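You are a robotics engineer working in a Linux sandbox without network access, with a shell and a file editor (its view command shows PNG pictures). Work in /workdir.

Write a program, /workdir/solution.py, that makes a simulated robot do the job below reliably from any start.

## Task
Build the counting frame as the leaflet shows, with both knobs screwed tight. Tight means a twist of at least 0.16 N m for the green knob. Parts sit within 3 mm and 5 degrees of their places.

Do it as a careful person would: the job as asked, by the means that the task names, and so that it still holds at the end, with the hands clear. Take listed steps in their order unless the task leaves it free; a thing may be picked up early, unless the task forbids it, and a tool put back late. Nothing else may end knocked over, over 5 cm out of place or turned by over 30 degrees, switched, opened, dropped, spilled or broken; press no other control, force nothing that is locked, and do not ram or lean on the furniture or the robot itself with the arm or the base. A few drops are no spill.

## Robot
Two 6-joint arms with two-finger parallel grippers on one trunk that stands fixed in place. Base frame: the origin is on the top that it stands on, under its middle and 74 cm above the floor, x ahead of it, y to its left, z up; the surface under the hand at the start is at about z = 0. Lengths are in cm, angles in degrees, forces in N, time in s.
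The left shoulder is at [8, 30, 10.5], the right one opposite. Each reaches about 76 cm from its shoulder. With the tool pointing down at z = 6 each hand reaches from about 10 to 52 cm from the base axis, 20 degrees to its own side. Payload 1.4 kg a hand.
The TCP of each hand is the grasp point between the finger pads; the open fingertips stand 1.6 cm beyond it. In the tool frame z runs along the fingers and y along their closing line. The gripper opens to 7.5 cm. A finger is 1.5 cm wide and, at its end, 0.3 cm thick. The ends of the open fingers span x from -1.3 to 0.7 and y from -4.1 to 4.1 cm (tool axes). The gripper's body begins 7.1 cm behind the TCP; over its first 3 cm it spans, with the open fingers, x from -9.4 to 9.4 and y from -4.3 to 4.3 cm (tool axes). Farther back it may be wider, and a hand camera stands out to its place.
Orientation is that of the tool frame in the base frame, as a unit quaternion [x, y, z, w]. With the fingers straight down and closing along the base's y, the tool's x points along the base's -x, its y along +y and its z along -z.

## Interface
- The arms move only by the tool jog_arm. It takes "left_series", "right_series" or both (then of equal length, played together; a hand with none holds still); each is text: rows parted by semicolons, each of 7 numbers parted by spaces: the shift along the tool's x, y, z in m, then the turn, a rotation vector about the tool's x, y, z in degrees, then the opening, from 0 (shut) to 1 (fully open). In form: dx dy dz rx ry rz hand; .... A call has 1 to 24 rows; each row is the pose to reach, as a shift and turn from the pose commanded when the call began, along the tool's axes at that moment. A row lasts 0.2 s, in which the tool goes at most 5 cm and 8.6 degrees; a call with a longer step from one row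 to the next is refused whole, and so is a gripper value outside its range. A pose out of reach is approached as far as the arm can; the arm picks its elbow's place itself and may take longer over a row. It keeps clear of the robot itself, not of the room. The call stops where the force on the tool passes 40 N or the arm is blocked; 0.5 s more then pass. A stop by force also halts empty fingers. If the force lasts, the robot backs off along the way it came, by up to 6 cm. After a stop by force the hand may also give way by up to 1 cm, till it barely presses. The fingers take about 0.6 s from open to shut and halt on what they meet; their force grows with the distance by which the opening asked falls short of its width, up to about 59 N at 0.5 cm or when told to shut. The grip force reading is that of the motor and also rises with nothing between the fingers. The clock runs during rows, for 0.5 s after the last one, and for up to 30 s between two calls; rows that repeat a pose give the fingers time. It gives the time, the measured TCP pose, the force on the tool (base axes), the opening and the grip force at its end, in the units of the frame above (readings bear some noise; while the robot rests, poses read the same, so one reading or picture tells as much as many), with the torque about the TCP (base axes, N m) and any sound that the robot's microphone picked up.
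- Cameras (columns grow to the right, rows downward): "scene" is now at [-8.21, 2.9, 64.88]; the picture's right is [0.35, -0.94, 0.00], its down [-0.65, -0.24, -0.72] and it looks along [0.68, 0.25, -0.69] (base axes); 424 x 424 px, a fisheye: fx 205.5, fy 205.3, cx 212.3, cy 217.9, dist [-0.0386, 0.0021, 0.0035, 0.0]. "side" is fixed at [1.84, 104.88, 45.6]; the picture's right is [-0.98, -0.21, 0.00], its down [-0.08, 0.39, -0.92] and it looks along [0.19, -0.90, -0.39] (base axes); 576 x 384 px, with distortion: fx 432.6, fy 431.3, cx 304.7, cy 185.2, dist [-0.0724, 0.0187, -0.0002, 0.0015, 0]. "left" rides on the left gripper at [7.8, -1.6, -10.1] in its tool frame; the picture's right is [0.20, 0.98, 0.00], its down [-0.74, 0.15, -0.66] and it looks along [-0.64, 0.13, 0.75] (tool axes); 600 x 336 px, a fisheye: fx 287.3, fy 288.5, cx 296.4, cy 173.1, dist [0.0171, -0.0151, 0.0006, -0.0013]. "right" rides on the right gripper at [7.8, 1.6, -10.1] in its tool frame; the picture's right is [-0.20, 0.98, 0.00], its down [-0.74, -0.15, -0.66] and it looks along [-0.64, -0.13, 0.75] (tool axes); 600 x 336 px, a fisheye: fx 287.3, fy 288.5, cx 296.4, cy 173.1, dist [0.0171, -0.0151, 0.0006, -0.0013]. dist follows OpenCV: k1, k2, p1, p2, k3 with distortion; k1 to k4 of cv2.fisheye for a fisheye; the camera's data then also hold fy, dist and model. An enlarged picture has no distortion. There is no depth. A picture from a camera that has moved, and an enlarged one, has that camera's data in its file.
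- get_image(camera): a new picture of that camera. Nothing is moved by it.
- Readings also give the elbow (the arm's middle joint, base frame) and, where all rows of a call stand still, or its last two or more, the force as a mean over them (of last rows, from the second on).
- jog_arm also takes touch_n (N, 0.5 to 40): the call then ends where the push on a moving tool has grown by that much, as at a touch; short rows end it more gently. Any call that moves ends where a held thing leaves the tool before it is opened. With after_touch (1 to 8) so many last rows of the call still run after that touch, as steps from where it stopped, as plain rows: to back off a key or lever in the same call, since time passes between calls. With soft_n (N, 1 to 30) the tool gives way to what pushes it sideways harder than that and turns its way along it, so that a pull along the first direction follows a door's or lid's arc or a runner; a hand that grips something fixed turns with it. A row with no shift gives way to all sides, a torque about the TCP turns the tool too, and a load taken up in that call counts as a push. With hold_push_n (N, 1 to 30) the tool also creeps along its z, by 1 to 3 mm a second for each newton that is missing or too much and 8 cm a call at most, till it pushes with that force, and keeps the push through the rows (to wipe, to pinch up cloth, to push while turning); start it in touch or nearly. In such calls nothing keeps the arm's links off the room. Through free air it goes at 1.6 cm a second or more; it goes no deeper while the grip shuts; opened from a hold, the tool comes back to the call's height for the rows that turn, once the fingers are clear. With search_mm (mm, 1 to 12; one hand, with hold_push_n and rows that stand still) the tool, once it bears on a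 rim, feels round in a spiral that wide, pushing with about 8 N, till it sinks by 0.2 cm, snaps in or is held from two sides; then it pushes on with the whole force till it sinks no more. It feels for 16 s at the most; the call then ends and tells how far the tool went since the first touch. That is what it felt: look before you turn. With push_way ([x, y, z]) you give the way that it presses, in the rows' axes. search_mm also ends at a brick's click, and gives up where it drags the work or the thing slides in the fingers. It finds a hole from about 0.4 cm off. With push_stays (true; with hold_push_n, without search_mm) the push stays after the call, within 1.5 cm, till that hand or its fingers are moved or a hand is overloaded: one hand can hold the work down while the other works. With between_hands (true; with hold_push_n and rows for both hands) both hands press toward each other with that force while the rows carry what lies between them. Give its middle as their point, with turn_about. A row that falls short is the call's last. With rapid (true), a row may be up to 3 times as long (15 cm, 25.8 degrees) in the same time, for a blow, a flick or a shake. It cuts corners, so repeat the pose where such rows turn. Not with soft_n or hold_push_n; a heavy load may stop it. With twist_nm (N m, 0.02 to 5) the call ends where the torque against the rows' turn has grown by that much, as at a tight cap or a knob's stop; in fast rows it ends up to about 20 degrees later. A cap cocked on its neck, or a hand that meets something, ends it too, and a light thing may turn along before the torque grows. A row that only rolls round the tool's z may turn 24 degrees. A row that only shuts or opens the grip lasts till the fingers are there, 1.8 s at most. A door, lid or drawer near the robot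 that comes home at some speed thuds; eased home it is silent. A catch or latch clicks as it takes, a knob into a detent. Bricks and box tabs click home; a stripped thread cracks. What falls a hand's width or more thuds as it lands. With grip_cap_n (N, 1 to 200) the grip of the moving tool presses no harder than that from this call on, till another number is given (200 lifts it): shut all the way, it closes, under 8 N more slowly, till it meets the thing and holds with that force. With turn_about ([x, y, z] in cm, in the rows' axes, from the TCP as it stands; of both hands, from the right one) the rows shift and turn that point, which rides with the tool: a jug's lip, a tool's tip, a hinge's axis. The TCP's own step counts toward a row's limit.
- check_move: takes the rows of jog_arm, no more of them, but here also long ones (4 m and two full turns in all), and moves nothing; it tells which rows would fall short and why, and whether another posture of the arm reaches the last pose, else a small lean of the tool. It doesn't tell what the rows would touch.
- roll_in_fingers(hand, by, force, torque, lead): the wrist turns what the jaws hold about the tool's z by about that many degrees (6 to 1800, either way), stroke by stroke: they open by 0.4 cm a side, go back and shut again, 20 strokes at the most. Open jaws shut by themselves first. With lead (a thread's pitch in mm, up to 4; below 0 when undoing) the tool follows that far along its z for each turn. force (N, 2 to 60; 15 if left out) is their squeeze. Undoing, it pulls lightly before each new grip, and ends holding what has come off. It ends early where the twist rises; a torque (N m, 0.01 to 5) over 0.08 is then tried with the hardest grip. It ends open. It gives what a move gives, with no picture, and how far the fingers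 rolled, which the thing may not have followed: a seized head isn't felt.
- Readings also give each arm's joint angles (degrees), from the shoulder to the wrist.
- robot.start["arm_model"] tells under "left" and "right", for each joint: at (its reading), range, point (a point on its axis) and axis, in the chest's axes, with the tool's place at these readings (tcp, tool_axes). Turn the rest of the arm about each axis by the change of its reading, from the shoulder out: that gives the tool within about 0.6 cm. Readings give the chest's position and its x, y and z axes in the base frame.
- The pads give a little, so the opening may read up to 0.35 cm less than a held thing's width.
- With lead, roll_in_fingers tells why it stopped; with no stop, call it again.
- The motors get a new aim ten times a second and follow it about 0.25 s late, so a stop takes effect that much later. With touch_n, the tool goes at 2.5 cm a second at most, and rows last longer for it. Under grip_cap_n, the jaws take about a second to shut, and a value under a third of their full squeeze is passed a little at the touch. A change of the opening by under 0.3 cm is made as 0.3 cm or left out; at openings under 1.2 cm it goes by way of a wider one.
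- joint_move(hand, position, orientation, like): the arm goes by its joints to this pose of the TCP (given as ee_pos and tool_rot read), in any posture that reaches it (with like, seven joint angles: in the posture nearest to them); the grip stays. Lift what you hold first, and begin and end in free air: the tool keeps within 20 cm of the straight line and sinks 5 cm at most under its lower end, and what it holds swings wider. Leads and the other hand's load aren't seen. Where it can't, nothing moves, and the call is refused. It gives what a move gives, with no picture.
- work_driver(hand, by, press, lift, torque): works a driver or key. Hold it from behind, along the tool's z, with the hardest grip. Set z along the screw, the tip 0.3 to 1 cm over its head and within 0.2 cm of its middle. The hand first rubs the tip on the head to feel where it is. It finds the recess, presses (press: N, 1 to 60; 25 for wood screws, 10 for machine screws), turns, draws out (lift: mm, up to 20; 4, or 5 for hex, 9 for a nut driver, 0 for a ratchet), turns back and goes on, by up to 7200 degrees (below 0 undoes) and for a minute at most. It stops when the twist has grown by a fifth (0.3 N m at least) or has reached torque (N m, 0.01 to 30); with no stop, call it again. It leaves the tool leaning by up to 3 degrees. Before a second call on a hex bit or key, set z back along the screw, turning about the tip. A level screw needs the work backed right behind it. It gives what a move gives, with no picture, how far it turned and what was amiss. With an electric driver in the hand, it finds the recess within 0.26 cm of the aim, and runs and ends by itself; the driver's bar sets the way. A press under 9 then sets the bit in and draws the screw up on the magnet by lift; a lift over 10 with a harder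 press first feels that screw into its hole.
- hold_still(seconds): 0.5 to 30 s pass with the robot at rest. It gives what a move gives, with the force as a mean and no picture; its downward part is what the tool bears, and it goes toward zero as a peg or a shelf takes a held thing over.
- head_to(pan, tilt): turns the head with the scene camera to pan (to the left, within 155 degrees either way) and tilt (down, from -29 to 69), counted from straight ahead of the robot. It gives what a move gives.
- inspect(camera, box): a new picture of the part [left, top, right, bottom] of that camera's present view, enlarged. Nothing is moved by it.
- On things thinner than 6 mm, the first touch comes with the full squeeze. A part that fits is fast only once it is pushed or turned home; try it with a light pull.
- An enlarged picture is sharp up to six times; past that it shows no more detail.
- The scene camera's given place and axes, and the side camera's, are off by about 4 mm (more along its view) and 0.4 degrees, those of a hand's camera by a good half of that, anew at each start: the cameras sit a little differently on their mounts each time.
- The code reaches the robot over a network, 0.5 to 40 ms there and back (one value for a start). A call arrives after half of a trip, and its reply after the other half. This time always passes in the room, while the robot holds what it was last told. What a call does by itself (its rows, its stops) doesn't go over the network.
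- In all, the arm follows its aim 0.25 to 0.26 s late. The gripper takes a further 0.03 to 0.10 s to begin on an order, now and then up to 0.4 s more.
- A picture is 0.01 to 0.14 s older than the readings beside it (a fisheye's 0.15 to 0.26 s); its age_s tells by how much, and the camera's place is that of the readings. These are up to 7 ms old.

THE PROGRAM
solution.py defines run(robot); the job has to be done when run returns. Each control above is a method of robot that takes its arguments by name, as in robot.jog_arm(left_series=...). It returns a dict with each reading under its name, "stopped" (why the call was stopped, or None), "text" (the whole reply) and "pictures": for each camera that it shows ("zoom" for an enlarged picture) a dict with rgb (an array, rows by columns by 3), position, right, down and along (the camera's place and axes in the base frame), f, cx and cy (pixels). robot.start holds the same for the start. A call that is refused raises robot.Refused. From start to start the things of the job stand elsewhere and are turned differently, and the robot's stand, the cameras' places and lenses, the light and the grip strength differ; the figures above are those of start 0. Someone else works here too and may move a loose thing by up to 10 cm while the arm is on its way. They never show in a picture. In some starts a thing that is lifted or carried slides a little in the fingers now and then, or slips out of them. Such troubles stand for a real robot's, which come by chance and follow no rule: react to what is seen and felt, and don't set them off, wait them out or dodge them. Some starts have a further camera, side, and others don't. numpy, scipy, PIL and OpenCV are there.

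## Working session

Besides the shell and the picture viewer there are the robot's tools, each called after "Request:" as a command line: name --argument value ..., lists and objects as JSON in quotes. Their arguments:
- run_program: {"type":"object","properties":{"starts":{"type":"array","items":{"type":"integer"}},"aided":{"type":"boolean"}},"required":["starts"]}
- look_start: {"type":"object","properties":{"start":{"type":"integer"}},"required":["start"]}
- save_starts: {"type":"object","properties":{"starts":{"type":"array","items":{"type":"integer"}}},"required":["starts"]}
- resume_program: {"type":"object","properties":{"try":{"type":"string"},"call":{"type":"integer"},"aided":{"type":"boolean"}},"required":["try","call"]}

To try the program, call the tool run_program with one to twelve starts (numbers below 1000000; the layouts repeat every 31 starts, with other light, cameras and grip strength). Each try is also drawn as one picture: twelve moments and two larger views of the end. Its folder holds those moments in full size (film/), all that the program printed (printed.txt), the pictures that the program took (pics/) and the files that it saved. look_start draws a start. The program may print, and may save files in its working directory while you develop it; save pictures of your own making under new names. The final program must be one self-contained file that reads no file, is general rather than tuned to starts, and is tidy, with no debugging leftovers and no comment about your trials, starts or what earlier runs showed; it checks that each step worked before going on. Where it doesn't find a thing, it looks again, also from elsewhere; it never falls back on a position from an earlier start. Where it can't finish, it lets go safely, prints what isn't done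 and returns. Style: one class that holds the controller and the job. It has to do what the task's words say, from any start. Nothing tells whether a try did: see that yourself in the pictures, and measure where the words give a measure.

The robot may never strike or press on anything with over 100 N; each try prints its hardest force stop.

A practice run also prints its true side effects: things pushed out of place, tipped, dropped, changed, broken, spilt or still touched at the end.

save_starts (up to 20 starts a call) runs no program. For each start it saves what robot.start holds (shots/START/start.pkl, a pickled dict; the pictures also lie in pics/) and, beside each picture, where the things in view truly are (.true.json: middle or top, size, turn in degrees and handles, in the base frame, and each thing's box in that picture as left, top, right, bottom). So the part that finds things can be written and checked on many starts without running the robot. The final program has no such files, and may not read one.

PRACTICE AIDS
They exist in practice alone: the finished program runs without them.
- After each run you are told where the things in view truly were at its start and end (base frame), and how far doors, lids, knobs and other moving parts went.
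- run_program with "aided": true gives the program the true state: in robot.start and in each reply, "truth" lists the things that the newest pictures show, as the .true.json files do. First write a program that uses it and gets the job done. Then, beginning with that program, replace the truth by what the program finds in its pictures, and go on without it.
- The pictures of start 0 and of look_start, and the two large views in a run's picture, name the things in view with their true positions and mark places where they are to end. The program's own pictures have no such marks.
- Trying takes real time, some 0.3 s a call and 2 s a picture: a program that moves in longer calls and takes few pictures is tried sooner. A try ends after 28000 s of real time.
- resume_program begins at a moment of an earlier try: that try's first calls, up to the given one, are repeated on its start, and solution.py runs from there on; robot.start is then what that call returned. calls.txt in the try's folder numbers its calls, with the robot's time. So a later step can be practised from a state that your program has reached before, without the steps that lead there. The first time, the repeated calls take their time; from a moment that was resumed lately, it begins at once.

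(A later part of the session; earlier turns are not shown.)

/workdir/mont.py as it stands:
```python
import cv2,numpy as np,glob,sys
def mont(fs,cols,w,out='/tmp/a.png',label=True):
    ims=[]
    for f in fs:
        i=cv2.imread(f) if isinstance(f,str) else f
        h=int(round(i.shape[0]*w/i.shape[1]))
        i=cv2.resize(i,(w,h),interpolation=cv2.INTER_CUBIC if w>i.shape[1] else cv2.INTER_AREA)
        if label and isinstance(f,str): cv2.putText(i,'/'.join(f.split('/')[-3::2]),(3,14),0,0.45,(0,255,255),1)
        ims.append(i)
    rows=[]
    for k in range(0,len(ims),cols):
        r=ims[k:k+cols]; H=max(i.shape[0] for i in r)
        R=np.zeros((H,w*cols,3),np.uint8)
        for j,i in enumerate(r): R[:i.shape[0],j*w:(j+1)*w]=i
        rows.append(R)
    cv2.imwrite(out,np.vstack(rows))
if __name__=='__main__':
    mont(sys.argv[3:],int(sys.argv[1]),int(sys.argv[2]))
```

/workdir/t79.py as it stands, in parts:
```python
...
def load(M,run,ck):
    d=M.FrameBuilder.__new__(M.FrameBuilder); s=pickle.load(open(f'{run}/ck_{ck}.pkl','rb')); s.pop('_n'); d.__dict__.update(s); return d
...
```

Request:
run_program --starts '[341,342,343,344,345,346,347,348,349,350,351,352]'

```text
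start 341: the program ran to its end; ended at 1453 s after 856 calls; force stops 0; side effects: none; picture: runs/054_start341/film.png
truly, at the start (base frame, cm): counting frame base middle [20.0, -1.2, 9.3], turned 74.0 degrees; wooden rod middle [36.1, 1.7, 8.5], turned -99.0 degrees; wooden rod middle [35.4, -2.8, 8.5], turned -99.0 degrees; wooden rod middle [34.8, -7.2, 8.5], turned -99.0 degrees; red wooden bead middle [24.2, 50.7, 1.8], turned -105.0 degrees; red wooden bead middle [16.4, 46.1, 1.8], turned -105.0 degrees; yellow wooden bead middle [19.7, 58.5, 1.8], turned -105.0 degrees; yellow wooden bead middle [28.8, 42.9, 1.8], turned -105.0 degrees; yellow wooden bead middle [25.9, 56.9, 1.8], turned -105.0 degrees; blue wooden bead middle [18.1, 52.3, 1.8], turned -105.0 degrees; blue wooden bead middle [22.6, 44.5, 1.8], turned -105.0 degrees; blue wooden bead middle [32.1, 55.2, 1.8], turned -105.0 degrees; blue wooden bead middle [30.4, 49.0, 1.8], turned -105.0 degrees; top rail middle [37.8, 20.9, 0.9], turned -75.0 degrees; green knob middle [16.0, 20.3, 1.2], turned 100.0 degrees; green knob middle [37.0, -17.0, 1.2], turned 162.0 degrees
truly, at the end (base frame, cm): counting frame base middle [19.9, -1.0, 9.3], turned 73.0 degrees; wooden rod middle [21.4, 3.8, 8.7], turned -73.0 degrees; wooden rod middle [18.4, -5.7, 8.7], turned -100.0 degrees; wooden rod middle [19.9, -1.0, 8.7], turned -72.0 degrees; red wooden bead middle [18.4, -5.8, 4.1], turned 138.0 degrees; red wooden bead middle [18.4, -5.8, 6.7], turned 90.0 degrees; yellow wooden bead middle [19.9, -1.1, 6.7], turned 133.0 degrees; yellow wooden bead middle [19.8, -1.1, 4.1], turned 162.0 degrees; yellow wooden bead middle [19.9, -1.1, 9.3], turned 134.0 degrees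; blue wooden bead middle [21.4, 3.7, 4.1], turned 103.0 degrees; blue wooden bead middle [21.3, 3.7, 11.9], turned 103.0 degrees; blue wooden bead middle [21.3, 3.7, 9.3], turned 139.0 degrees; blue wooden bead middle [21.3, 3.7, 6.7], turned 137.0 degrees; top rail middle [19.9, -1.0, 16.7], turned -107.0 degrees; green knob middle [22.8, 8.4, 18.7], turned 89.0 degrees; green knob middle [17.0, -10.3, 18.7], turned -159.0 degrees
The counting frame is built.

start 342: the program ran to its end; ended at 2016 s after 1127 calls; force stops 0; side effects: none; picture: runs/054_start342/film.png
truly, at the start (base frame, cm): counting frame base middle [17.5, 23.6, 9.3], turned -86.0 degrees; wooden rod middle [31.4, 0.6, 8.5], turned -74.0 degrees; wooden rod middle [32.7, -3.7, 8.5], turned -74.0 degrees; wooden rod middle [33.9, -8.0, 8.5], turned -74.0 degrees; red wooden bead middle [30.5, 50.5, 1.8], turned -85.0 degrees; red wooden bead middle [24.7, 43.5, 1.8], turned -85.0 degrees; yellow wooden bead middle [23.6, 56.3, 1.8], turned -85.0 degrees; yellow wooden bead middle [37.5, 44.7, 1.8], turned -85.0 degrees; yellow wooden bead middle [29.9, 56.9, 1.8], turned -85.0 degrees; blue wooden bead middle [24.2, 49.9, 1.8], turned -85.0 degrees; blue wooden bead middle [31.1, 44.1, 1.8], turned -85.0 degrees; blue wooden bead middle [36.3, 57.5, 1.8], turned -85.0 degrees; blue wooden bead middle [36.9, 51.1, 1.8], turned -85.0 degrees; top rail middle [28.5, 23.9, 0.9], turned 89.0 degrees; green knob middle [52.2, -11.1, 1.2], turned 126.0 degrees; green knob middle [36.6, 9.9, 1.2], turned -61.0 degrees
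truly, at the end (base frame, cm): counting frame base middle [17.0, 11.0, 9.3], turned -84.0 degrees; wooden rod middle [17.0, 10.9, 8.7], turned -82.0 degrees; wooden rod middle [17.5, 6.0, 8.7], turned -27.0 degrees; wooden rod middle [16.5, 15.9, 8.7], turned -71.0 degrees; red wooden bead middle [16.5, 15.8, 6.7], turned 169.0 degrees; red wooden bead middle [16.5, 15.8, 4.1], turned 154.0 degrees; yellow wooden bead middle [17.0, 10.9, 6.7], turned 139.0 degrees; yellow wooden bead middle [17.0, 10.9, 4.1], turned -162.0 degrees; yellow wooden bead middle [17.0, 10.9, 9.3], turned 168.0 degrees; blue wooden bead middle [17.5, 6.0, 6.7], turned 170.0 degrees; blue wooden bead middle [17.6, 6.0, 4.1], turned -175.0 degrees; blue wooden bead middle [17.5, 6.0, 11.9], turned 171.0 degrees; blue wooden bead middle [17.4, 6.0, 9.3], turned 170.0 degrees; top rail middle [17.0, 11.0, 16.7], turned 96.0 degrees; green knob middle [16.0, 20.7, 18.7], turned 174.0 degrees; green knob middle [18.0, 1.2, 18.7], turned -91.0 degrees
The counting frame is built.

start 343: the program ran to its end; ended at 1611 s after 910 calls; force stops 0; side effects: none; picture: runs/054_start343/film.png
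truly, at the start (base frame, cm): counting frame base middle [29.1, 1.7, 9.3], turned -72.0 degrees; wooden rod middle [47.2, -17.1, 8.5], turned -104.0 degrees; wooden rod middle [46.1, -21.5, 8.5], turned -104.0 degrees; wooden rod middle [45.2, -25.5, 8.5], turned -107.0 degrees; red wooden bead middle [26.9, 36.7, 1.8], turned -86.0 degrees; red wooden bead middle [21.0, 29.8, 1.8], turned -86.0 degrees; yellow wooden bead middle [20.1, 42.6, 1.8], turned -86.0 degrees; yellow wooden bead middle [33.8, 30.7, 1.8], turned -86.0 degrees; yellow wooden bead middle [26.5, 43.0, 1.8], turned -86.0 degrees; blue wooden bead middle [20.6, 36.2, 1.8], turned -86.0 degrees; blue wooden bead middle [27.4, 30.3, 1.8], turned -86.0 degrees; blue wooden bead middle [32.9, 43.5, 1.8], turned -86.0 degrees; blue wooden bead middle [33.3, 37.1, 1.8], turned -86.0 degrees; top rail middle [42.1, 4.3, 0.9], turned -98.0 degrees; green knob middle [35.6, -14.5, 1.2], turned 60.0 degrees; green knob middle [30.6, -34.1, 1.2], turned 83.0 degrees
truly, at the end (base frame, cm): counting frame base middle [27.7, 1.2, 9.3], turned -79.0 degrees; wooden rod middle [26.8, 6.1, 8.7], turned -46.0 degrees; wooden rod middle [28.7, -3.7, 8.7], turned -113.0 degrees; wooden rod middle [27.7, 1.2, 8.7], turned -91.0 degrees; red wooden bead middle [26.8, 6.1, 4.1], turned -166.0 degrees; red wooden bead middle [26.8, 6.1, 6.7], turned 176.0 degrees; yellow wooden bead middle [27.7, 1.3, 9.3], turned 147.0 degrees; yellow wooden bead middle [27.7, 1.3, 4.1], turned -154.0 degrees; yellow wooden bead middle [27.7, 1.2, 6.7], turned 161.0 degrees; blue wooden bead middle [28.6, -3.6, 11.9], turned 149.0 degrees; blue wooden bead middle [28.7, -3.7, 9.3], turned 179.0 degrees; blue wooden bead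 middle [28.6, -3.6, 6.7], turned 180.0 degrees; blue wooden bead middle [28.6, -3.6, 4.1], turned -168.0 degrees; top rail middle [27.7, 1.3, 16.7], turned -79.0 degrees; green knob middle [29.5, -8.4, 18.7], turned 81.0 degrees; green knob middle [25.9, 10.8, 18.7], turned 164.0 degrees
The counting frame is built.

start 344: the program ran to its end; ended at 1568 s after 880 calls; force stops 0; side effects: none; picture: runs/054_start344/film.png
truly, at the start (base frame, cm): counting frame base middle [29.0, -3.1, 9.3], turned -96.0 degrees; wooden rod middle [34.9, -23.3, 8.5], turned -111.0 degrees; wooden rod middle [33.2, -27.5, 8.5], turned -111.0 degrees; wooden rod middle [31.6, -31.7, 8.5], turned -111.0 degrees; red wooden bead middle [32.4, 29.9, 1.8], turned -107.0 degrees; red wooden bead middle [24.5, 25.6, 1.8], turned -107.0 degrees; yellow wooden bead middle [28.2, 37.8, 1.8], turned -107.0 degrees; yellow wooden bead middle [36.7, 21.9, 1.8], turned -107.0 degrees; yellow wooden bead middle [34.3, 36.0, 1.8], turned -107.0 degrees; blue wooden bead middle [26.3, 31.7, 1.8], turned -107.0 degrees; blue wooden bead middle [30.6, 23.7, 1.8], turned -107.0 degrees; blue wooden bead middle [40.4, 34.1, 1.8], turned -107.0 degrees; blue wooden bead middle [38.6, 28.0, 1.8], turned -107.0 degrees; top rail middle [41.5, -2.8, 0.9], turned -88.0 degrees; green knob middle [10.9, -14.1, 1.2], turned 178.0 degrees; green knob middle [45.0, -36.3, 1.2], turned 166.0 degrees
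truly, at the end (base frame, cm): counting frame base middle [29.8, -2.7, 9.3], turned -94.0 degrees; wooden rod middle [29.4, -7.6, 8.7], turned -56.0 degrees; wooden rod middle [29.8, -2.7, 8.7], turned -26.0 degrees; wooden rod middle [30.1, 2.3, 8.7], turned -39.0 degrees; red wooden bead middle [30.2, 2.3, 4.1], turned 179.0 degrees; red wooden bead middle [30.1, 2.3, 6.7], turned -92.0 degrees; yellow wooden bead middle [29.8, -2.6, 9.3], turned 153.0 degrees; yellow wooden bead middle [29.8, -2.6, 6.7], turned -163.0 degrees; yellow wooden bead middle [29.8, -2.7, 4.1], turned -162.0 degrees; blue wooden bead middle [29.4, -7.6, 11.9], turned 161.0 degrees; blue wooden bead middle [29.4, -7.6, 4.1], turned -165.0 degrees; blue wooden bead middle [29.4, -7.6, 9.3], turned -166.0 degrees; blue wooden bead middle [29.4, -7.6, 6.7], turned -166.0 degrees; top rail middle [29.8, -2.6, 16.7], turned -94.0 degrees; green knob middle [30.5, 7.1, 18.7], turned -118.0 degrees; green knob middle [29.0, -12.4, 18.7], turned -136.0 degrees
The counting frame is built.

start 345: the program ran to its end; ended at 1776 s after 1026 calls; force stops 0; side effects: none; picture: runs/054_start345/film.png
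truly, at the start (base frame, cm): counting frame base middle [22.4, 23.7, 9.3], turned -68.0 degrees; wooden rod middle [27.9, -3.4, 8.5], turned -91.0 degrees; wooden rod middle [27.8, -7.9, 8.5], turned -91.0 degrees; wooden rod middle [27.8, -12.4, 8.5], turned -91.0 degrees; red wooden bead middle [35.0, 53.8, 1.8], turned -112.0 degrees; red wooden bead middle [26.6, 50.3, 1.8], turned -112.0 degrees; yellow wooden bead middle [31.5, 62.2, 1.8], turned -112.0 degrees; yellow wooden bead middle [38.4, 45.5, 1.8], turned -112.0 degrees; yellow wooden bead middle [37.4, 59.7, 1.8], turned -112.0 degrees; blue wooden bead middle [29.0, 56.3, 1.8], turned -112.0 degrees; blue wooden bead middle [32.5, 47.9, 1.8], turned -112.0 degrees; blue wooden bead middle [43.3, 57.3, 1.8], turned -112.0 degrees; blue wooden bead middle [40.9, 51.4, 1.8], turned -112.0 degrees; top rail middle [37.2, 24.8, 0.9], turned -89.0 degrees; green knob middle [47.0, -4.5, 1.2], turned -169.0 degrees; green knob middle [18.0, 6.2, 1.2], turned -38.0 degrees
truly, at the end (base frame, cm): counting frame base middle [24.0, 22.3, 9.3], turned -83.0 degrees; wooden rod middle [24.6, 17.3, 8.7], turned -94.0 degrees; wooden rod middle [24.0, 22.3, 8.7], turned -4.0 degrees; wooden rod middle [23.4, 27.3, 8.7], turned -7.0 degrees; red wooden bead middle [23.4, 27.3, 6.7], turned -142.0 degrees; red wooden bead middle [23.4, 27.3, 4.1], turned -142.0 degrees; yellow wooden bead middle [24.0, 22.3, 6.7], turned 159.0 degrees; yellow wooden bead middle [24.0, 22.3, 4.1], turned -172.0 degrees; yellow wooden bead middle [24.0, 22.2, 9.3], turned -171.0 degrees; blue wooden bead middle [24.7, 17.4, 6.7], turned 161.0 degrees; blue wooden bead middle [24.7, 17.4, 4.1], turned 171.0 degrees; blue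 wooden bead middle [24.7, 17.4, 11.9], turned 169.0 degrees; blue wooden bead middle [24.7, 17.3, 9.3], turned 162.0 degrees; top rail middle [24.0, 22.3, 16.7], turned -83.0 degrees; green knob middle [22.7, 32.0, 18.7], turned -164.0 degrees; green knob middle [25.2, 12.6, 18.7], turned -18.0 degrees
Setback: the rail has slipped out of the right hand.
The counting frame is built.

start 346: the program ran to its end; ended at 1660 s after 995 calls; force stops 0; side effects: none; picture: runs/054_start346/film.png
truly, at the start (base frame, cm): counting frame base middle [14.8, -9.9, 9.3], turned -68.0 degrees; wooden rod middle [32.4, -28.1, 8.5], turned -120.0 degrees; wooden rod middle [30.2, -32.4, 8.5], turned -120.0 degrees; wooden rod middle [27.9, -35.9, 8.5], turned -120.0 degrees; red wooden bead middle [33.9, 24.5, 1.8], turned -54.0 degrees; red wooden bead middle [32.5, 15.5, 1.8], turned -54.0 degrees; yellow wooden bead middle [24.9, 25.9, 1.8], turned -54.0 degrees; yellow wooden bead middle [42.8, 23.1, 1.8], turned -54.0 degrees; yellow wooden bead middle [30.1, 29.7, 1.8], turned -54.0 degrees; blue wooden bead middle [28.7, 20.7, 1.8], turned -54.0 degrees; blue wooden bead middle [37.6, 19.3, 1.8], turned -54.0 degrees; blue wooden bead middle [35.3, 33.4, 1.8], turned -54.0 degrees; blue wooden bead middle [39.1, 28.2, 1.8], turned -54.0 degrees; top rail middle [38.1, -10.5, 0.9], turned 82.0 degrees; green knob middle [35.7, -47.1, 1.2], turned -128.0 degrees; green knob middle [18.7, -40.9, 1.2], turned 157.0 degrees
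truly, at the end (base frame, cm): counting frame base middle [14.4, -10.0, 9.3], turned -77.0 degrees; wooden rod middle [15.5, -14.8, 8.7], turned -63.0 degrees; wooden rod middle [14.4, -10.0, 8.7], turned -31.0 degrees; wooden rod middle [13.3, -5.1, 8.7], turned -1.0 degrees; red wooden bead middle [13.3, -5.2, 6.7], turned -123.0 degrees; red wooden bead middle [13.3, -5.1, 4.1], turned -64.0 degrees; yellow wooden bead middle [14.4, -9.9, 9.3], turned -83.0 degrees; yellow wooden bead middle [14.4, -10.0, 6.7], turned -123.0 degrees; yellow wooden bead middle [14.4, -10.0, 4.1], turned -140.0 degrees; blue wooden bead middle [15.6, -14.9, 6.7], turned -139.0 degrees; blue wooden bead middle [15.6, -14.8, 4.1], turned -122.0 degrees; blue wooden bead middle [15.6, -14.9, 9.3], turned -121.0 degrees; blue wooden bead middle [15.6, -14.9, 11.9], turned -139.0 degrees; top rail middle [14.4, -10.0, 16.7], turned 103.0 degrees; green knob middle [12.2, -0.4, 18.7], turned -22.0 degrees; green knob middle [16.6, -19.5, 18.7], turned 162.0 degrees
Setback: the yellow 3 has been moved.
The counting frame is built.

start 347: the program ran to its end; ended at 1594 s after 928 calls; force stops 0; side effects: none; picture: runs/054_start347/film.png
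truly, at the start (base frame, cm): counting frame base middle [22.1, 16.9, 9.3], turned 15.0 degrees; wooden rod middle [35.5, 0.2, 8.5], turned -61.0 degrees; wooden rod middle [37.7, -3.8, 8.5], turned -61.0 degrees; wooden rod middle [39.9, -7.7, 8.5], turned -61.0 degrees; red wooden bead middle [24.6, 50.7, 1.8], turned -74.0 degrees; red wooden bead middle [20.2, 42.7, 1.8], turned -74.0 degrees; yellow wooden bead middle [16.6, 55.0, 1.8], turned -74.0 degrees; yellow wooden bead middle [32.5, 46.3, 1.8], turned -74.0 degrees; yellow wooden bead middle [22.8, 56.8, 1.8], turned -74.0 degrees; blue wooden bead middle [18.4, 48.9, 1.8], turned -74.0 degrees; blue wooden bead middle [26.3, 44.5, 1.8], turned -74.0 degrees; blue wooden bead middle [28.9, 58.6, 1.8], turned -74.0 degrees; blue wooden bead middle [30.7, 52.4, 1.8], turned -74.0 degrees; top rail middle [42.0, 18.7, 0.9], turned 76.0 degrees; green knob middle [16.5, -9.9, 1.2], turned 136.0 degrees; green knob middle [18.4, 1.4, 1.2], turned -112.0 degrees
truly, at the end (base frame, cm): counting frame base middle [22.1, 17.1, 9.3], turned 15.0 degrees; wooden rod middle [22.1, 17.1, 8.7], turned -88.0 degrees; wooden rod middle [17.3, 15.8, 8.7], turned -87.0 degrees; wooden rod middle [26.9, 18.5, 8.7], turned -74.0 degrees; red wooden bead middle [17.2, 15.8, 6.7], turned 166.0 degrees; red wooden bead middle [17.3, 15.8, 4.1], turned 138.0 degrees; yellow wooden bead middle [22.1, 17.1, 6.7], turned -176.0 degrees; yellow wooden bead middle [22.1, 17.1, 4.1], turned -136.0 degrees; yellow wooden bead middle [22.1, 17.2, 9.3], turned -148.0 degrees; blue wooden bead middle [26.9, 18.4, 11.9], turned -161.0 degrees; blue wooden bead middle [26.9, 18.5, 4.1], turned -148.0 degrees; blue wooden bead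 middle [26.8, 18.4, 9.3], turned -134.0 degrees; blue wooden bead middle [26.9, 18.4, 6.7], turned -148.0 degrees; top rail middle [22.1, 17.2, 16.7], turned -165.0 degrees; green knob middle [31.5, 19.7, 18.7], turned -159.0 degrees; green knob middle [12.6, 14.5, 18.7], turned -98.0 degrees
Setback: the rod 3 sticks in the holder.
Setback: the rod 3 sticks in the holder.
Setback: the blue 4 is not where it was.
The counting frame is built.

start 348: the program ran to its end; ended at 1456 s after 862 calls; force stops 0; side effects: none; picture: runs/054_start348/film.png
truly, at the start (base frame, cm): counting frame base middle [27.3, -3.6, 9.3], turned -90.0 degrees; wooden rod middle [33.8, -31.7, 8.5], turned -92.0 degrees; wooden rod middle [33.6, -36.2, 8.5], turned -92.0 degrees; wooden rod middle [33.5, -40.7, 8.5], turned -92.0 degrees; red wooden bead middle [30.3, 26.0, 1.8], turned -127.0 degrees; red wooden bead middle [21.3, 24.7, 1.8], turned -127.0 degrees; yellow wooden bead middle [29.0, 35.0, 1.8], turned -127.0 degrees; yellow wooden bead middle [31.6, 17.1, 1.8], turned -127.0 degrees; yellow wooden bead middle [34.1, 31.2, 1.8], turned -127.0 degrees; blue wooden bead middle [25.1, 29.9, 1.8], turned -127.0 degrees; blue wooden bead middle [26.5, 20.9, 1.8], turned -127.0 degrees; blue wooden bead middle [39.2, 27.4, 1.8], turned -127.0 degrees; blue wooden bead middle [35.4, 22.2, 1.8], turned -127.0 degrees; top rail middle [40.1, -2.9, 0.9], turned 111.0 degrees; green knob middle [16.7, -25.8, 1.2], turned 67.0 degrees; green knob middle [15.9, -2.1, 1.2], turned 67.0 degrees
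truly, at the end (base frame, cm): counting frame base middle [27.1, -3.7, 9.3], turned -95.0 degrees; wooden rod middle [27.1, -3.7, 8.7], turned -38.0 degrees; wooden rod middle [26.7, -8.7, 8.7], turned -8.0 degrees; wooden rod middle [27.5, 1.3, 8.7], turned -22.0 degrees; red wooden bead middle [27.5, 1.3, 6.7], turned -151.0 degrees; red wooden bead middle [27.5, 1.3, 4.1], turned -126.0 degrees; yellow wooden bead middle [27.1, -3.7, 6.7], turned 139.0 degrees; yellow wooden bead middle [27.1, -3.7, 9.3], turned 168.0 degrees; yellow wooden bead middle [27.1, -3.7, 4.1], turned -175.0 degrees; blue wooden bead middle [26.6, -8.7, 6.7], turned 140.0 degrees; blue wooden bead middle [26.6, -8.7, 4.1], turned -147.0 degrees; blue wooden bead middle [26.7, -8.7, 11.9], turned 169.0 degrees; blue wooden bead middle [26.7, -8.7, 9.3], turned 169.0 degrees; top rail middle [27.1, -3.8, 16.7], turned 85.0 degrees; green knob middle [26.3, -13.5, 18.7], turned 111.0 degrees; green knob middle [27.9, 6.1, 18.7], turned 91.0 degrees
The counting frame is built.

start 349: the program ran to its end; ended at 1600 s after 919 calls; force stops 0; side effects: none; picture: runs/054_start349/film.png
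truly, at the start (base frame, cm): counting frame base middle [22.0, -0.9, 9.3], turned 77.0 degrees; wooden rod middle [36.1, -16.7, 8.5], turned -90.0 degrees; wooden rod middle [36.1, -21.2, 8.5], turned -90.0 degrees; wooden rod middle [36.1, -25.7, 8.5], turned -90.0 degrees; red wooden bead middle [28.4, 31.8, 1.8], turned -100.0 degrees; red wooden bead middle [21.1, 26.5, 1.8], turned -100.0 degrees; yellow wooden bead middle [23.2, 39.1, 1.8], turned -100.0 degrees; yellow wooden bead middle [33.7, 24.4, 1.8], turned -100.0 degrees; yellow wooden bead middle [29.5, 38.1, 1.8], turned -100.0 degrees; blue wooden bead middle [22.1, 32.8, 1.8], turned -100.0 degrees; blue wooden bead middle [27.4, 25.5, 1.8], turned -100.0 degrees; blue wooden bead middle [35.8, 37.0, 1.8], turned -100.0 degrees; blue wooden bead middle [34.7, 30.7, 1.8], turned -100.0 degrees; top rail middle [40.6, 2.2, 0.9], turned -118.0 degrees; green knob middle [12.3, -20.0, 1.2], turned -53.0 degrees; green knob middle [43.7, -17.8, 1.2], turned 96.0 degrees
truly, at the end (base frame, cm): counting frame base middle [22.2, -1.0, 9.3], turned 73.0 degrees; wooden rod middle [22.2, -1.0, 8.7], turned -63.0 degrees; wooden rod middle [20.7, -5.8, 8.7], turned -33.0 degrees; wooden rod middle [23.7, 3.7, 8.7], turned -32.0 degrees; red wooden bead middle [20.8, -5.8, 4.1], turned 151.0 degrees; red wooden bead middle [20.8, -5.8, 6.7], turned -127.0 degrees; yellow wooden bead middle [22.1, -1.0, 9.3], turned 126.0 degrees; yellow wooden bead middle [22.2, -1.0, 4.1], turned -165.0 degrees; yellow wooden bead middle [22.2, -1.0, 6.7], turned -178.0 degrees; blue wooden bead middle [23.6, 3.7, 11.9], turned 136.0 degrees; blue wooden bead middle [23.7, 3.7, 9.3], turned 166.0 degrees; blue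 wooden bead middle [23.7, 3.7, 6.7], turned 166.0 degrees; blue wooden bead middle [23.6, 3.7, 4.1], turned 179.0 degrees; top rail middle [22.1, -1.0, 16.7], turned -107.0 degrees; green knob middle [25.1, 8.3, 18.7], turned 72.0 degrees; green knob middle [19.2, -10.4, 18.7], turned 144.0 degrees
The counting frame is built.

start 350: the program ran to its end; ended at 1424 s after 849 calls; force stops 0; side effects: none; picture: runs/054_start350/film.png
truly, at the start (base frame, cm): counting frame base middle [21.9, -2.6, 9.3], turned 138.0 degrees; wooden rod middle [35.1, -27.9, 8.5], turned -87.0 degrees; wooden rod middle [35.3, -32.4, 8.5], turned -87.0 degrees; wooden rod middle [35.5, -36.9, 8.5], turned -87.0 degrees; red wooden bead middle [27.5, 26.7, 1.8], turned -109.0 degrees; red wooden bead middle [19.4, 22.8, 1.8], turned -109.0 degrees; yellow wooden bead middle [23.5, 34.9, 1.8], turned -109.0 degrees; yellow wooden bead middle [31.5, 18.6, 1.8], turned -109.0 degrees; yellow wooden bead middle [29.6, 32.8, 1.8], turned -109.0 degrees; blue wooden bead middle [21.4, 28.8, 1.8], turned -109.0 degrees; blue wooden bead middle [25.4, 20.7, 1.8], turned -109.0 degrees; blue wooden bead middle [35.6, 30.7, 1.8], turned -109.0 degrees; blue wooden bead middle [33.5, 24.7, 1.8], turned -109.0 degrees; top rail middle [41.8, -8.6, 0.9], turned 102.0 degrees; green knob middle [26.2, -26.0, 1.2], turned 131.0 degrees; green knob middle [26.0, -31.8, 1.2], turned -166.0 degrees
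truly, at the end (base frame, cm): counting frame base middle [21.8, -2.9, 9.3], turned 137.0 degrees; wooden rod middle [25.4, -6.3, 8.7], turned -39.0 degrees; wooden rod middle [18.1, 0.5, 8.7], turned -25.0 degrees; wooden rod middle [21.8, -2.9, 8.7], turned -39.0 degrees; red wooden bead middle [25.5, -6.3, 6.7], turned 176.0 degrees; red wooden bead middle [25.4, -6.2, 4.1], turned -147.0 degrees; yellow wooden bead middle [21.8, -2.8, 9.3], turned 137.0 degrees; yellow wooden bead middle [21.8, -2.8, 4.1], turned -155.0 degrees; yellow wooden bead middle [21.8, -2.8, 6.7], turned -138.0 degrees; blue wooden bead middle [18.1, 0.5, 11.9], turned 158.0 degrees; blue wooden bead middle [18.0, 0.6, 4.1], turned -94.0 degrees; blue wooden bead middle [18.1, 0.6, 6.7], turned -165.0 degrees; blue wooden bead middle [18.1, 0.5, 9.3], turned 179.0 degrees; top rail middle [21.7, -2.9, 16.7], turned 137.0 degrees; green knob middle [29.0, -9.5, 18.7], turned -156.0 degrees; green knob middle [14.6, 3.8, 18.7], turned -46.0 degrees
Setback: the blue 2 has been moved.
The counting frame is built.

start 351: the program ran to its end; ended at 1620 s after 932 calls; force stops 0; side effects: none; picture: runs/054_start351/film.png
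truly, at the start (base frame, cm): counting frame base middle [20.1, -5.6, 9.3], turned 62.0 degrees; wooden rod middle [36.0, -33.9, 8.5], turned -119.0 degrees; wooden rod middle [33.8, -37.9, 8.5], turned -119.0 degrees; wooden rod middle [31.7, -41.8, 8.5], turned -119.0 degrees; red wooden bead middle [33.5, 23.4, 1.8], turned -72.0 degrees; red wooden bead middle [29.3, 15.4, 1.8], turned -72.0 degrees; yellow wooden bead middle [25.4, 27.6, 1.8], turned -72.0 degrees; yellow wooden bead middle [41.5, 19.3, 1.8], turned -72.0 degrees; yellow wooden bead middle [31.5, 29.5, 1.8], turned -72.0 degrees; blue wooden bead middle [27.4, 21.5, 1.8], turned -72.0 degrees; blue wooden bead middle [35.4, 17.3, 1.8], turned -72.0 degrees; blue wooden bead middle [37.6, 31.5, 1.8], turned -72.0 degrees; blue wooden bead middle [39.6, 25.4, 1.8], turned -72.0 degrees; top rail middle [41.7, -10.0, 0.9], turned 59.0 degrees; green knob middle [14.1, -28.9, 1.2], turned 76.0 degrees; green knob middle [19.9, -24.7, 1.2], turned 28.0 degrees
truly, at the end (base frame, cm): counting frame base middle [20.1, -5.4, 9.3], turned 62.0 degrees; wooden rod middle [20.0, -5.4, 8.7], turned -26.0 degrees; wooden rod middle [22.4, -1.0, 8.7], turned -41.0 degrees; wooden rod middle [17.7, -9.8, 8.7], turned -27.0 degrees; red wooden bead middle [17.7, -9.8, 6.7], turned -148.0 degrees; red wooden bead middle [17.7, -9.8, 4.1], turned -57.0 degrees; yellow wooden bead middle [20.1, -5.3, 9.3], turned -87.0 degrees; yellow wooden bead middle [20.1, -5.4, 6.7], turned -105.0 degrees; yellow wooden bead middle [20.1, -5.3, 4.1], turned -163.0 degrees; blue wooden bead middle [22.3, -1.0, 6.7], turned -163.0 degrees; blue wooden bead middle [22.4, -1.0, 4.1], turned -132.0 degrees; blue wooden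 bead middle [22.4, -1.0, 9.3], turned -163.0 degrees; blue wooden bead middle [22.4, -1.0, 11.9], turned -149.0 degrees; top rail middle [20.0, -5.4, 16.7], turned 61.0 degrees; green knob middle [24.7, 3.3, 18.7], turned -111.0 degrees; green knob middle [15.4, -14.0, 18.7], turned 70.0 degrees
The counting frame is built.

start 352: the program ran to its end; ended at 1493 s after 877 calls; force stops 0; side effects: none; picture: runs/054_start352/film.png
truly, at the start (base frame, cm): counting frame base middle [25.7, 4.6, 9.3], turned -100.0 degrees; wooden rod middle [34.1, -15.9, 8.5], turned -85.0 degrees; wooden rod middle [34.5, -20.4, 8.5], turned -85.0 degrees; wooden rod middle [34.9, -24.9, 8.5], turned -85.0 degrees; red wooden bead middle [28.9, 31.4, 1.8], turned -83.0 degrees; red wooden bead middle [23.4, 24.3, 1.8], turned -83.0 degrees; yellow wooden bead middle [21.8, 37.0, 1.8], turned -83.0 degrees; yellow wooden bead middle [36.1, 25.9, 1.8], turned -83.0 degrees; yellow wooden bead middle [28.1, 37.8, 1.8], turned -83.0 degrees; blue wooden bead middle [22.6, 30.6, 1.8], turned -83.0 degrees; blue wooden bead middle [29.7, 25.1, 1.8], turned -83.0 degrees; blue wooden bead middle [34.5, 38.6, 1.8], turned -83.0 degrees; blue wooden bead middle [35.3, 32.2, 1.8], turned -83.0 degrees; top rail middle [38.4, 1.5, 0.9], turned -81.0 degrees; green knob middle [15.2, -0.2, 1.2], turned -114.0 degrees; green knob middle [19.8, -12.7, 1.2], turned -138.0 degrees
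truly, at the end (base frame, cm): counting frame base middle [26.4, 4.3, 9.3], turned -106.0 degrees; wooden rod middle [25.0, -0.5, 8.7], turned -41.0 degrees; wooden rod middle [27.8, 9.1, 8.7], turned -25.0 degrees; wooden rod middle [26.4, 4.3, 8.7], turned -43.0 degrees; red wooden bead middle [27.7, 9.2, 6.7], turned 169.0 degrees; red wooden bead middle [27.8, 9.2, 4.1], turned -103.0 degrees; yellow wooden bead middle [26.3, 4.3, 9.3], turned 149.0 degrees; yellow wooden bead middle [26.4, 4.4, 4.1], turned -161.0 degrees; yellow wooden bead middle [26.4, 4.3, 6.7], turned -133.0 degrees; blue wooden bead middle [25.0, -0.4, 11.9], turned 167.0 degrees; blue wooden bead middle [25.0, -0.4, 4.1], turned -155.0 degrees; blue wooden bead middle [25.0, -0.5, 9.3], turned -164.0 degrees; blue wooden bead middle [25.0, -0.4, 6.7], turned -164.0 degrees; top rail middle [26.4, 4.4, 16.7], turned -106.0 degrees; green knob middle [29.1, 13.7, 18.7], turned -55.0 degrees; green knob middle [23.6, -5.1, 18.7], turned -147.0 degrees
The counting frame is built.
```

```bash
cd /workdir && ls runs/054_start347 && ls runs/054_start347/film | head -20 && tail -22 runs/054_start347/calls.txt | cut -c1-260 && cat runs/054_start347/printed.txt | cut -c1-300 && ls runs/054_start347/pics | tail -5
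```

```text
calls.txt
film
film.png
pics
printed.txt
solution.py
00_0s.png
01_48s.png
02_136s.png
03_217s.png
04_315s.png
05_578s.png
06_650s.png
07_852s.png
08_1037s.png
09_1279s.png
10_1592s.png
11_1594s.png
907 1571.5 s jog_arm
908 1572.7 s jog_arm
909 1573.8 s jog_arm
910 1575.2 s jog_arm
911 1576.7 s jog_arm
912 1576.7 s get_image
913 1577.2 s inspect
914 1580.4 s jog_arm
915 1581.9 s jog_arm
916 1587.3 s jog_arm
917 1589.8 s jog_arm
918 1591.1 s head_to
919 1592.1 s hold_still
920 1592.2 s get_image
921 1592.2 s get_image
922 1592.2 s inspect
923 1592.3 s inspect
924 1592.3 s inspect
925 1592.3 s inspect
926 1592.4 s inspect
927 1592.4 s inspect
928 1594.3 s inspect
Setback: the rod 3 sticks in the holder.
Setback: the rod 3 sticks in the holder.
Setback: the blue 4 is not where it was.
The counting frame is built.
981_zoom.png
982_zoom.json
982_zoom.png
983_zoom.json
983_zoom.png
```

View /workdir/runs/054_start347/film.png

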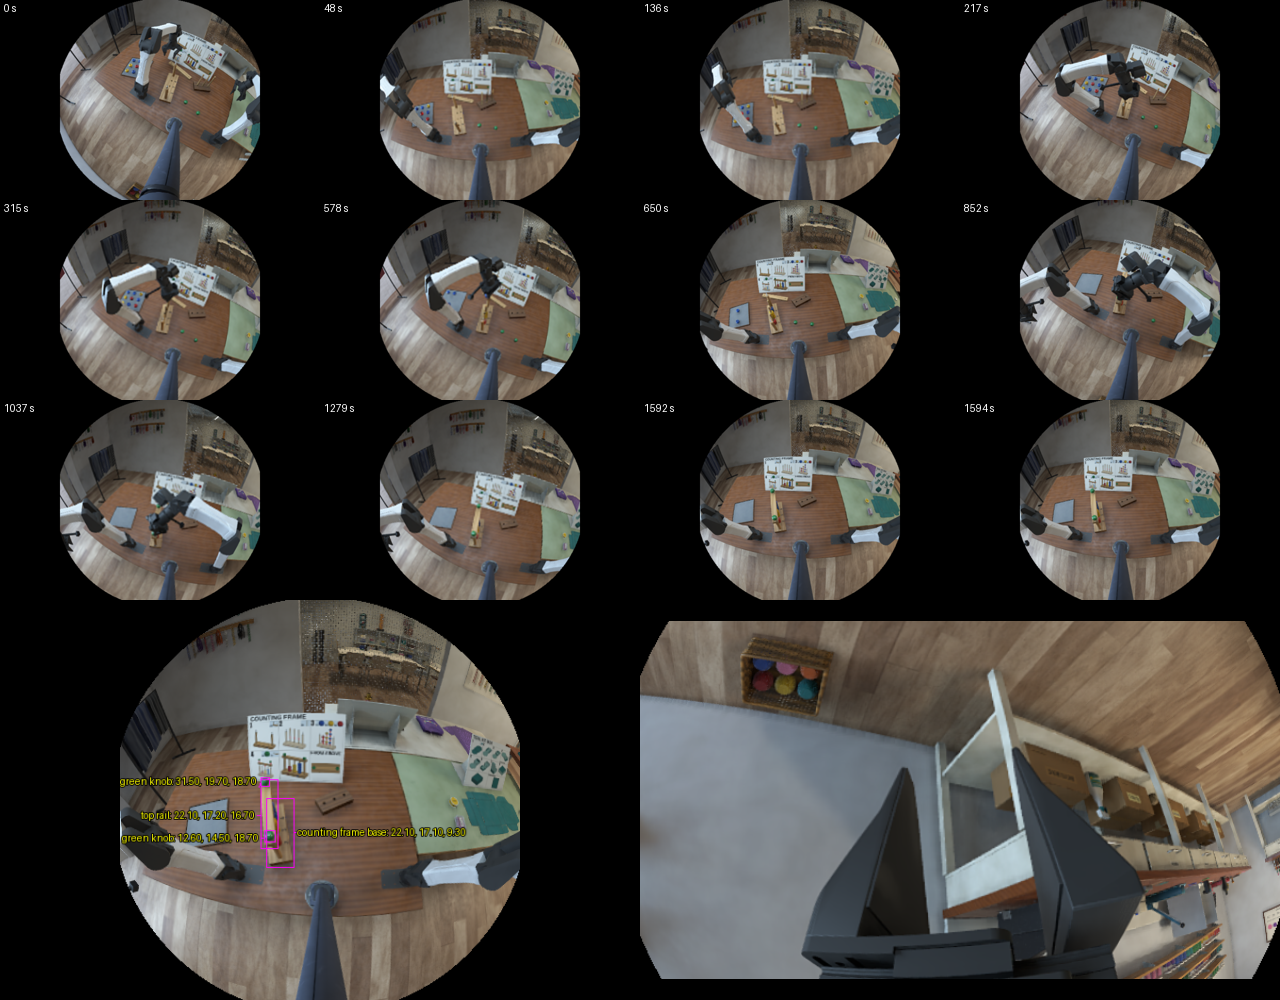

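```bash
cd /workdir && sed -n 30,130p runs/054_start347/calls.txt | awk '{printf "%s:%s:%s  ", $1,$2,$4}'; echo; ls runs/054_start347/pics/*.png | xargs -n1 basename | sort -n | sed -n 15,90p | tr '\n' ' '
```

```text
30:52.4:jog_arm  31:58.2:jog_arm  32:63.6:jog_arm  33:66.8:jog_arm  34:66.8:get_image  35:72.5:jog_arm  36:77.9:jog_arm  37:81.2:jog_arm  38:89.2:jog_arm  39:94.7:jog_arm  40:95.7:jog_arm  41:95.7:get_image  42:95.9:inspect  43:98.2:jog_arm  44:98.2:get_image  45:98.5:inspect  46:100.7:jog_arm  47:100.7:get_image  48:101.8:jog_arm  49:102.9:jog_arm  50:105.3:jog_arm  51:105.3:get_image  52:107.8:jog_arm  53:108.8:jog_arm  54:110.3:jog_arm  55:115.8:jog_arm  56:121.1:jog_arm  57:122.7:jog_arm  58:122.7:get_image  59:122.7:inspect  60:122.8:inspect  61:122.8:inspect  62:122.8:inspect  63:122.9:inspect  64:122.9:inspect  65:123.8:inspect  66:136.3:jog_arm  67:141.6:jog_arm  68:142.6:jog_arm  69:142.6:get_image  70:142.9:inspect  71:145.8:jog_arm  72:145.8:get_image  73:146.2:inspect  74:148.9:jog_arm  75:148.9:get_image  76:150.1:jog_arm  77:151.2:jog_arm  78:153.5:jog_arm  79:153.6:get_image  80:155.9:jog_arm  81:156.8:jog_arm  82:158.4:jog_arm  83:164.0:jog_arm  84:169.3:jog_arm  85:170.6:jog_arm  86:170.7:get_image  87:170.7:inspect  88:170.7:inspect  89:170.8:inspect  90:170.8:inspect  91:170.8:inspect  92:170.9:inspect  93:171.9:inspect  94:184.6:jog_arm  95:190.0:jog_arm  96:192.5:jog_arm  97:192.5:get_image  98:193.0:inspect  99:195.8:jog_arm  100:195.8:get_image  101:196.2:inspect  102:198.8:jog_arm  103:198.8:get_image  104:199.9:jog_arm  105:201.1:jog_arm  106:203.4:jog_arm  107:203.4:get_image  108:203.5:get_image  109:203.8:inspect  110:210.8:jog_arm  111:213.6:jog_arm  112:213.6:get_image  113:215.8:head_to  114:216.8:hold_still  115:216.8:get_image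  116:216.9:inspect  117:220.8:jog_arm  118:223.9:jog_arm  119:227.1:jog_arm  120:227.1:get_image  121:227.1:inspect  122:227.2:inspect  123:229.8:jog_arm  124:231.5:jog_arm  125:231.6:get_image  126:231.6:inspect  127:231.6:inspect  128:233.3:jog_arm  129:234.8:jog_arm  130:234.9:get_image  
025_zoom.png 026_zoom.png 027_zoom.png 028_zoom.png 029_zoom.png 033_left.png 042_right.png 053_left.png 054_zoom.png 056_left.png 057_zoom.png 060_left.png 064_left.png 074_scene.png 075_zoom.png 076_zoom.png 077_zoom.png 078_zoom.png 079_zoom.png 080_zoom.png 081_zoom.png 086_left.png 087_zoom.png 090_left.png 091_zoom.png 093_left.png 098_left.png 106_scene.png 107_zoom.png 108_zoom.png 109_zoom.png 110_zoom.png 111_zoom.png 112_zoom.png 113_zoom.png 118_left.png 119_zoom.png 122_left.png 123_zoom.png 125_left.png 129_left.png 130_left.png 131_zoom.png 135_left.png 138_scene.png 139_zoom.png 143_left.png 144_zoom.png 145_zoom.png 149_left.png 150_zoom.png 151_zoom.png 154_left.png 156_left.png 160_scene.png 161_zoom.png 163_left.png 164_zoom.png 168_left.png 173_left.png 174_left.png 175_zoom.png 177_left.png 180_scene.png 181_zoom.png 185_left.png 186_zoom.png 187_zoom.png 191_left.png 192_zoom.png 193_zoom.png 196_left.png 198_left.png 201_scene.png 202_zoom.png 204_left.png 
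```

```bash
cd /workdir && python3 - <<'EOF'
import pickle,glob,numpy as np
for f in sorted(glob.glob('runs/052_*/log.pkl')):
    log=pickle.load(open(f,'rb')); ck=sorted(int(x.split('_')[-1][:-4]) for x in glob.glob(f.replace('log.pkl','ck_*.pkl')))[-2:]
    out=[]
    for a,b in zip(ck,ck[1:]+[10**6]):
        m=[r[[k for k in kw if k.endswith('series')][0].split('_')[0]+'_torque'][2] for n,name,kw,r in log if a<n<=b and name=='jog_arm' and r[[k for k in kw if k.endswith('series')][0].split('_')[0]+'_gripper_width']<3]
        out.append(f'idle {np.median(m):.2f} peak {max(m):.2f} over {max(m)-np.median(m):.2f}')
    print(f.split('/')[1],out)
EOF
```

```text
052_start289 ['idle -0.01 peak 0.66 over 0.67', 'idle 0.03 peak 0.48 over 0.45']
052_start292 ['idle 0.05 peak 0.41 over 0.36', 'idle -0.04 peak 0.40 over 0.44']
052_start297 ['idle -0.01 peak 0.46 over 0.48', 'idle 0.07 peak 0.41 over 0.34']
052_start299 ['idle 0.08 peak 0.43 over 0.35', 'idle 0.04 peak 0.41 over 0.37']
052_start301 ['idle 0.06 peak 0.45 over 0.39', 'idle 0.07 peak 0.38 over 0.31']
052_start302 ['idle 0.06 peak 0.56 over 0.50', 'idle 0.06 peak 0.47 over 0.41']
052_start306 ['idle 0.07 peak 0.48 over 0.41', 'idle 0.05 peak 0.43 over 0.38']
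052_start307 ['idle -0.04 peak 0.54 over 0.58', 'idle 0.05 peak 0.41 over 0.36']
052_start309 ['idle 0.03 peak 0.40 over 0.37', 'idle 0.06 peak 0.44 over 0.38']
052_start311 ['idle 0.09 peak 0.42 over 0.33', 'idle 0.06 peak 0.43 over 0.37']
052_start322 ['idle 0.09 peak 0.43 over 0.34', 'idle 0.08 peak 0.48 over 0.40']
052_start323 ['idle 0.03 peak 0.47 over 0.44', 'idle 0.07 peak 0.40 over 0.33']
```

```bash
cd /workdir && p=runs/054_start347/pics; python3 mont.py 2 750 $p/060_left.png $p/064_left.png $p/093_left.png $p/098_left.png $p/125_left.png $p/129_left.png
```

```text
(no output)
```

View /tmp/a.png

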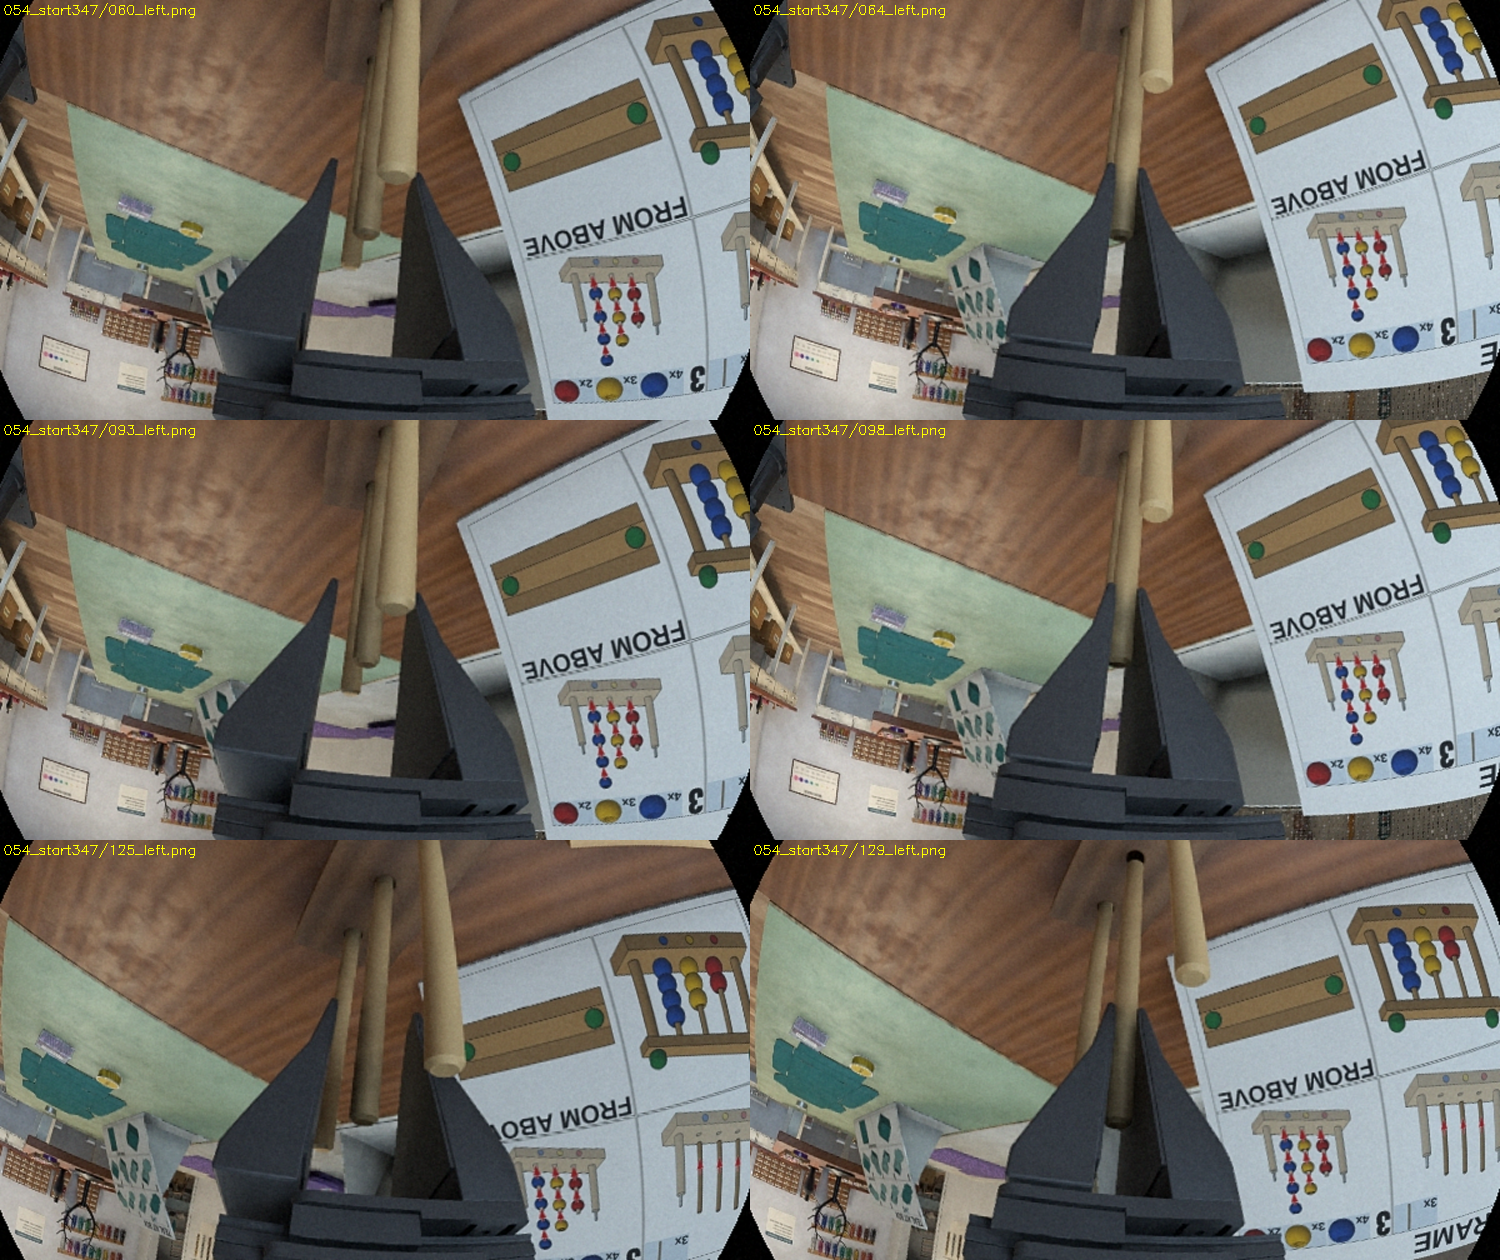

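```bash
cd /workdir && grep -l "sticks in the holder" runs/*/printed.txt runs/*/log.txt 2>/dev/null; echo; cat runs/04[4-9]*/printed.txt runs/05*/printed.txt | grep -h "^Setback" | sed 's/\[.*//; s/ [0-9] / /; s/left\|right/H/; s/red\|yellow\|blue/bead/' | sort | uniq -c | sort -rn; grep -l "rods_risen" t*.py
```

```text
runs/039_start23/printed.txt
runs/040_start16/printed.txt
runs/045_start130/printed.txt
runs/054_start347/printed.txt
runs/039_start23/log.txt
runs/040_start16/log.txt
runs/045_start130/log.txt

     12 Setback: a part is missing. 
     11 Setback: the base was not found. 
      5 Setback: the rail has slipped out of the H hand. 
      4 Setback: the rail is not where it was. 
      4 Setback: the bead is not where it was. 
      4 Setback: the H hand has not got hold of the rail. 
      3 Setback: the rail had to be laid flat. 
      3 Setback: the knob is not where it was. 
      3 Setback: the bead is not where it was.
      2 Setback: there is no place to set the knob down. 
      2 Setback: the rod sticks in the holder.
      2 Setback: the rod is not where it was. 
      2 Setback: the rod is not seen in its place. 
      2 Setback: the rail does not go in. 
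      2 Setback: the bead has been moved.
      2 Setback: the H hand cannot bring the rod to its place. 
      2 Setback: the H hand cannot bring the knob to its place. 
      1 Setback: the rod sticks in the holder. 
      1 Setback: the rod is not seen in the H hand. 
      1 Setback: the rail has slipped out of the H hand.
      1 Setback: the knob has been moved. 
      1 Setback: the bead has been moved. 
      1 Setback: the H hand has no room to turn the knob 2.
      1 Setback: the H hand has come too near the robot's body. 
      1 Setback: the H hand does not line up. 
      1 Setback: the H hand does not get to 
      1 Setback: the H hand cannot reach 
```

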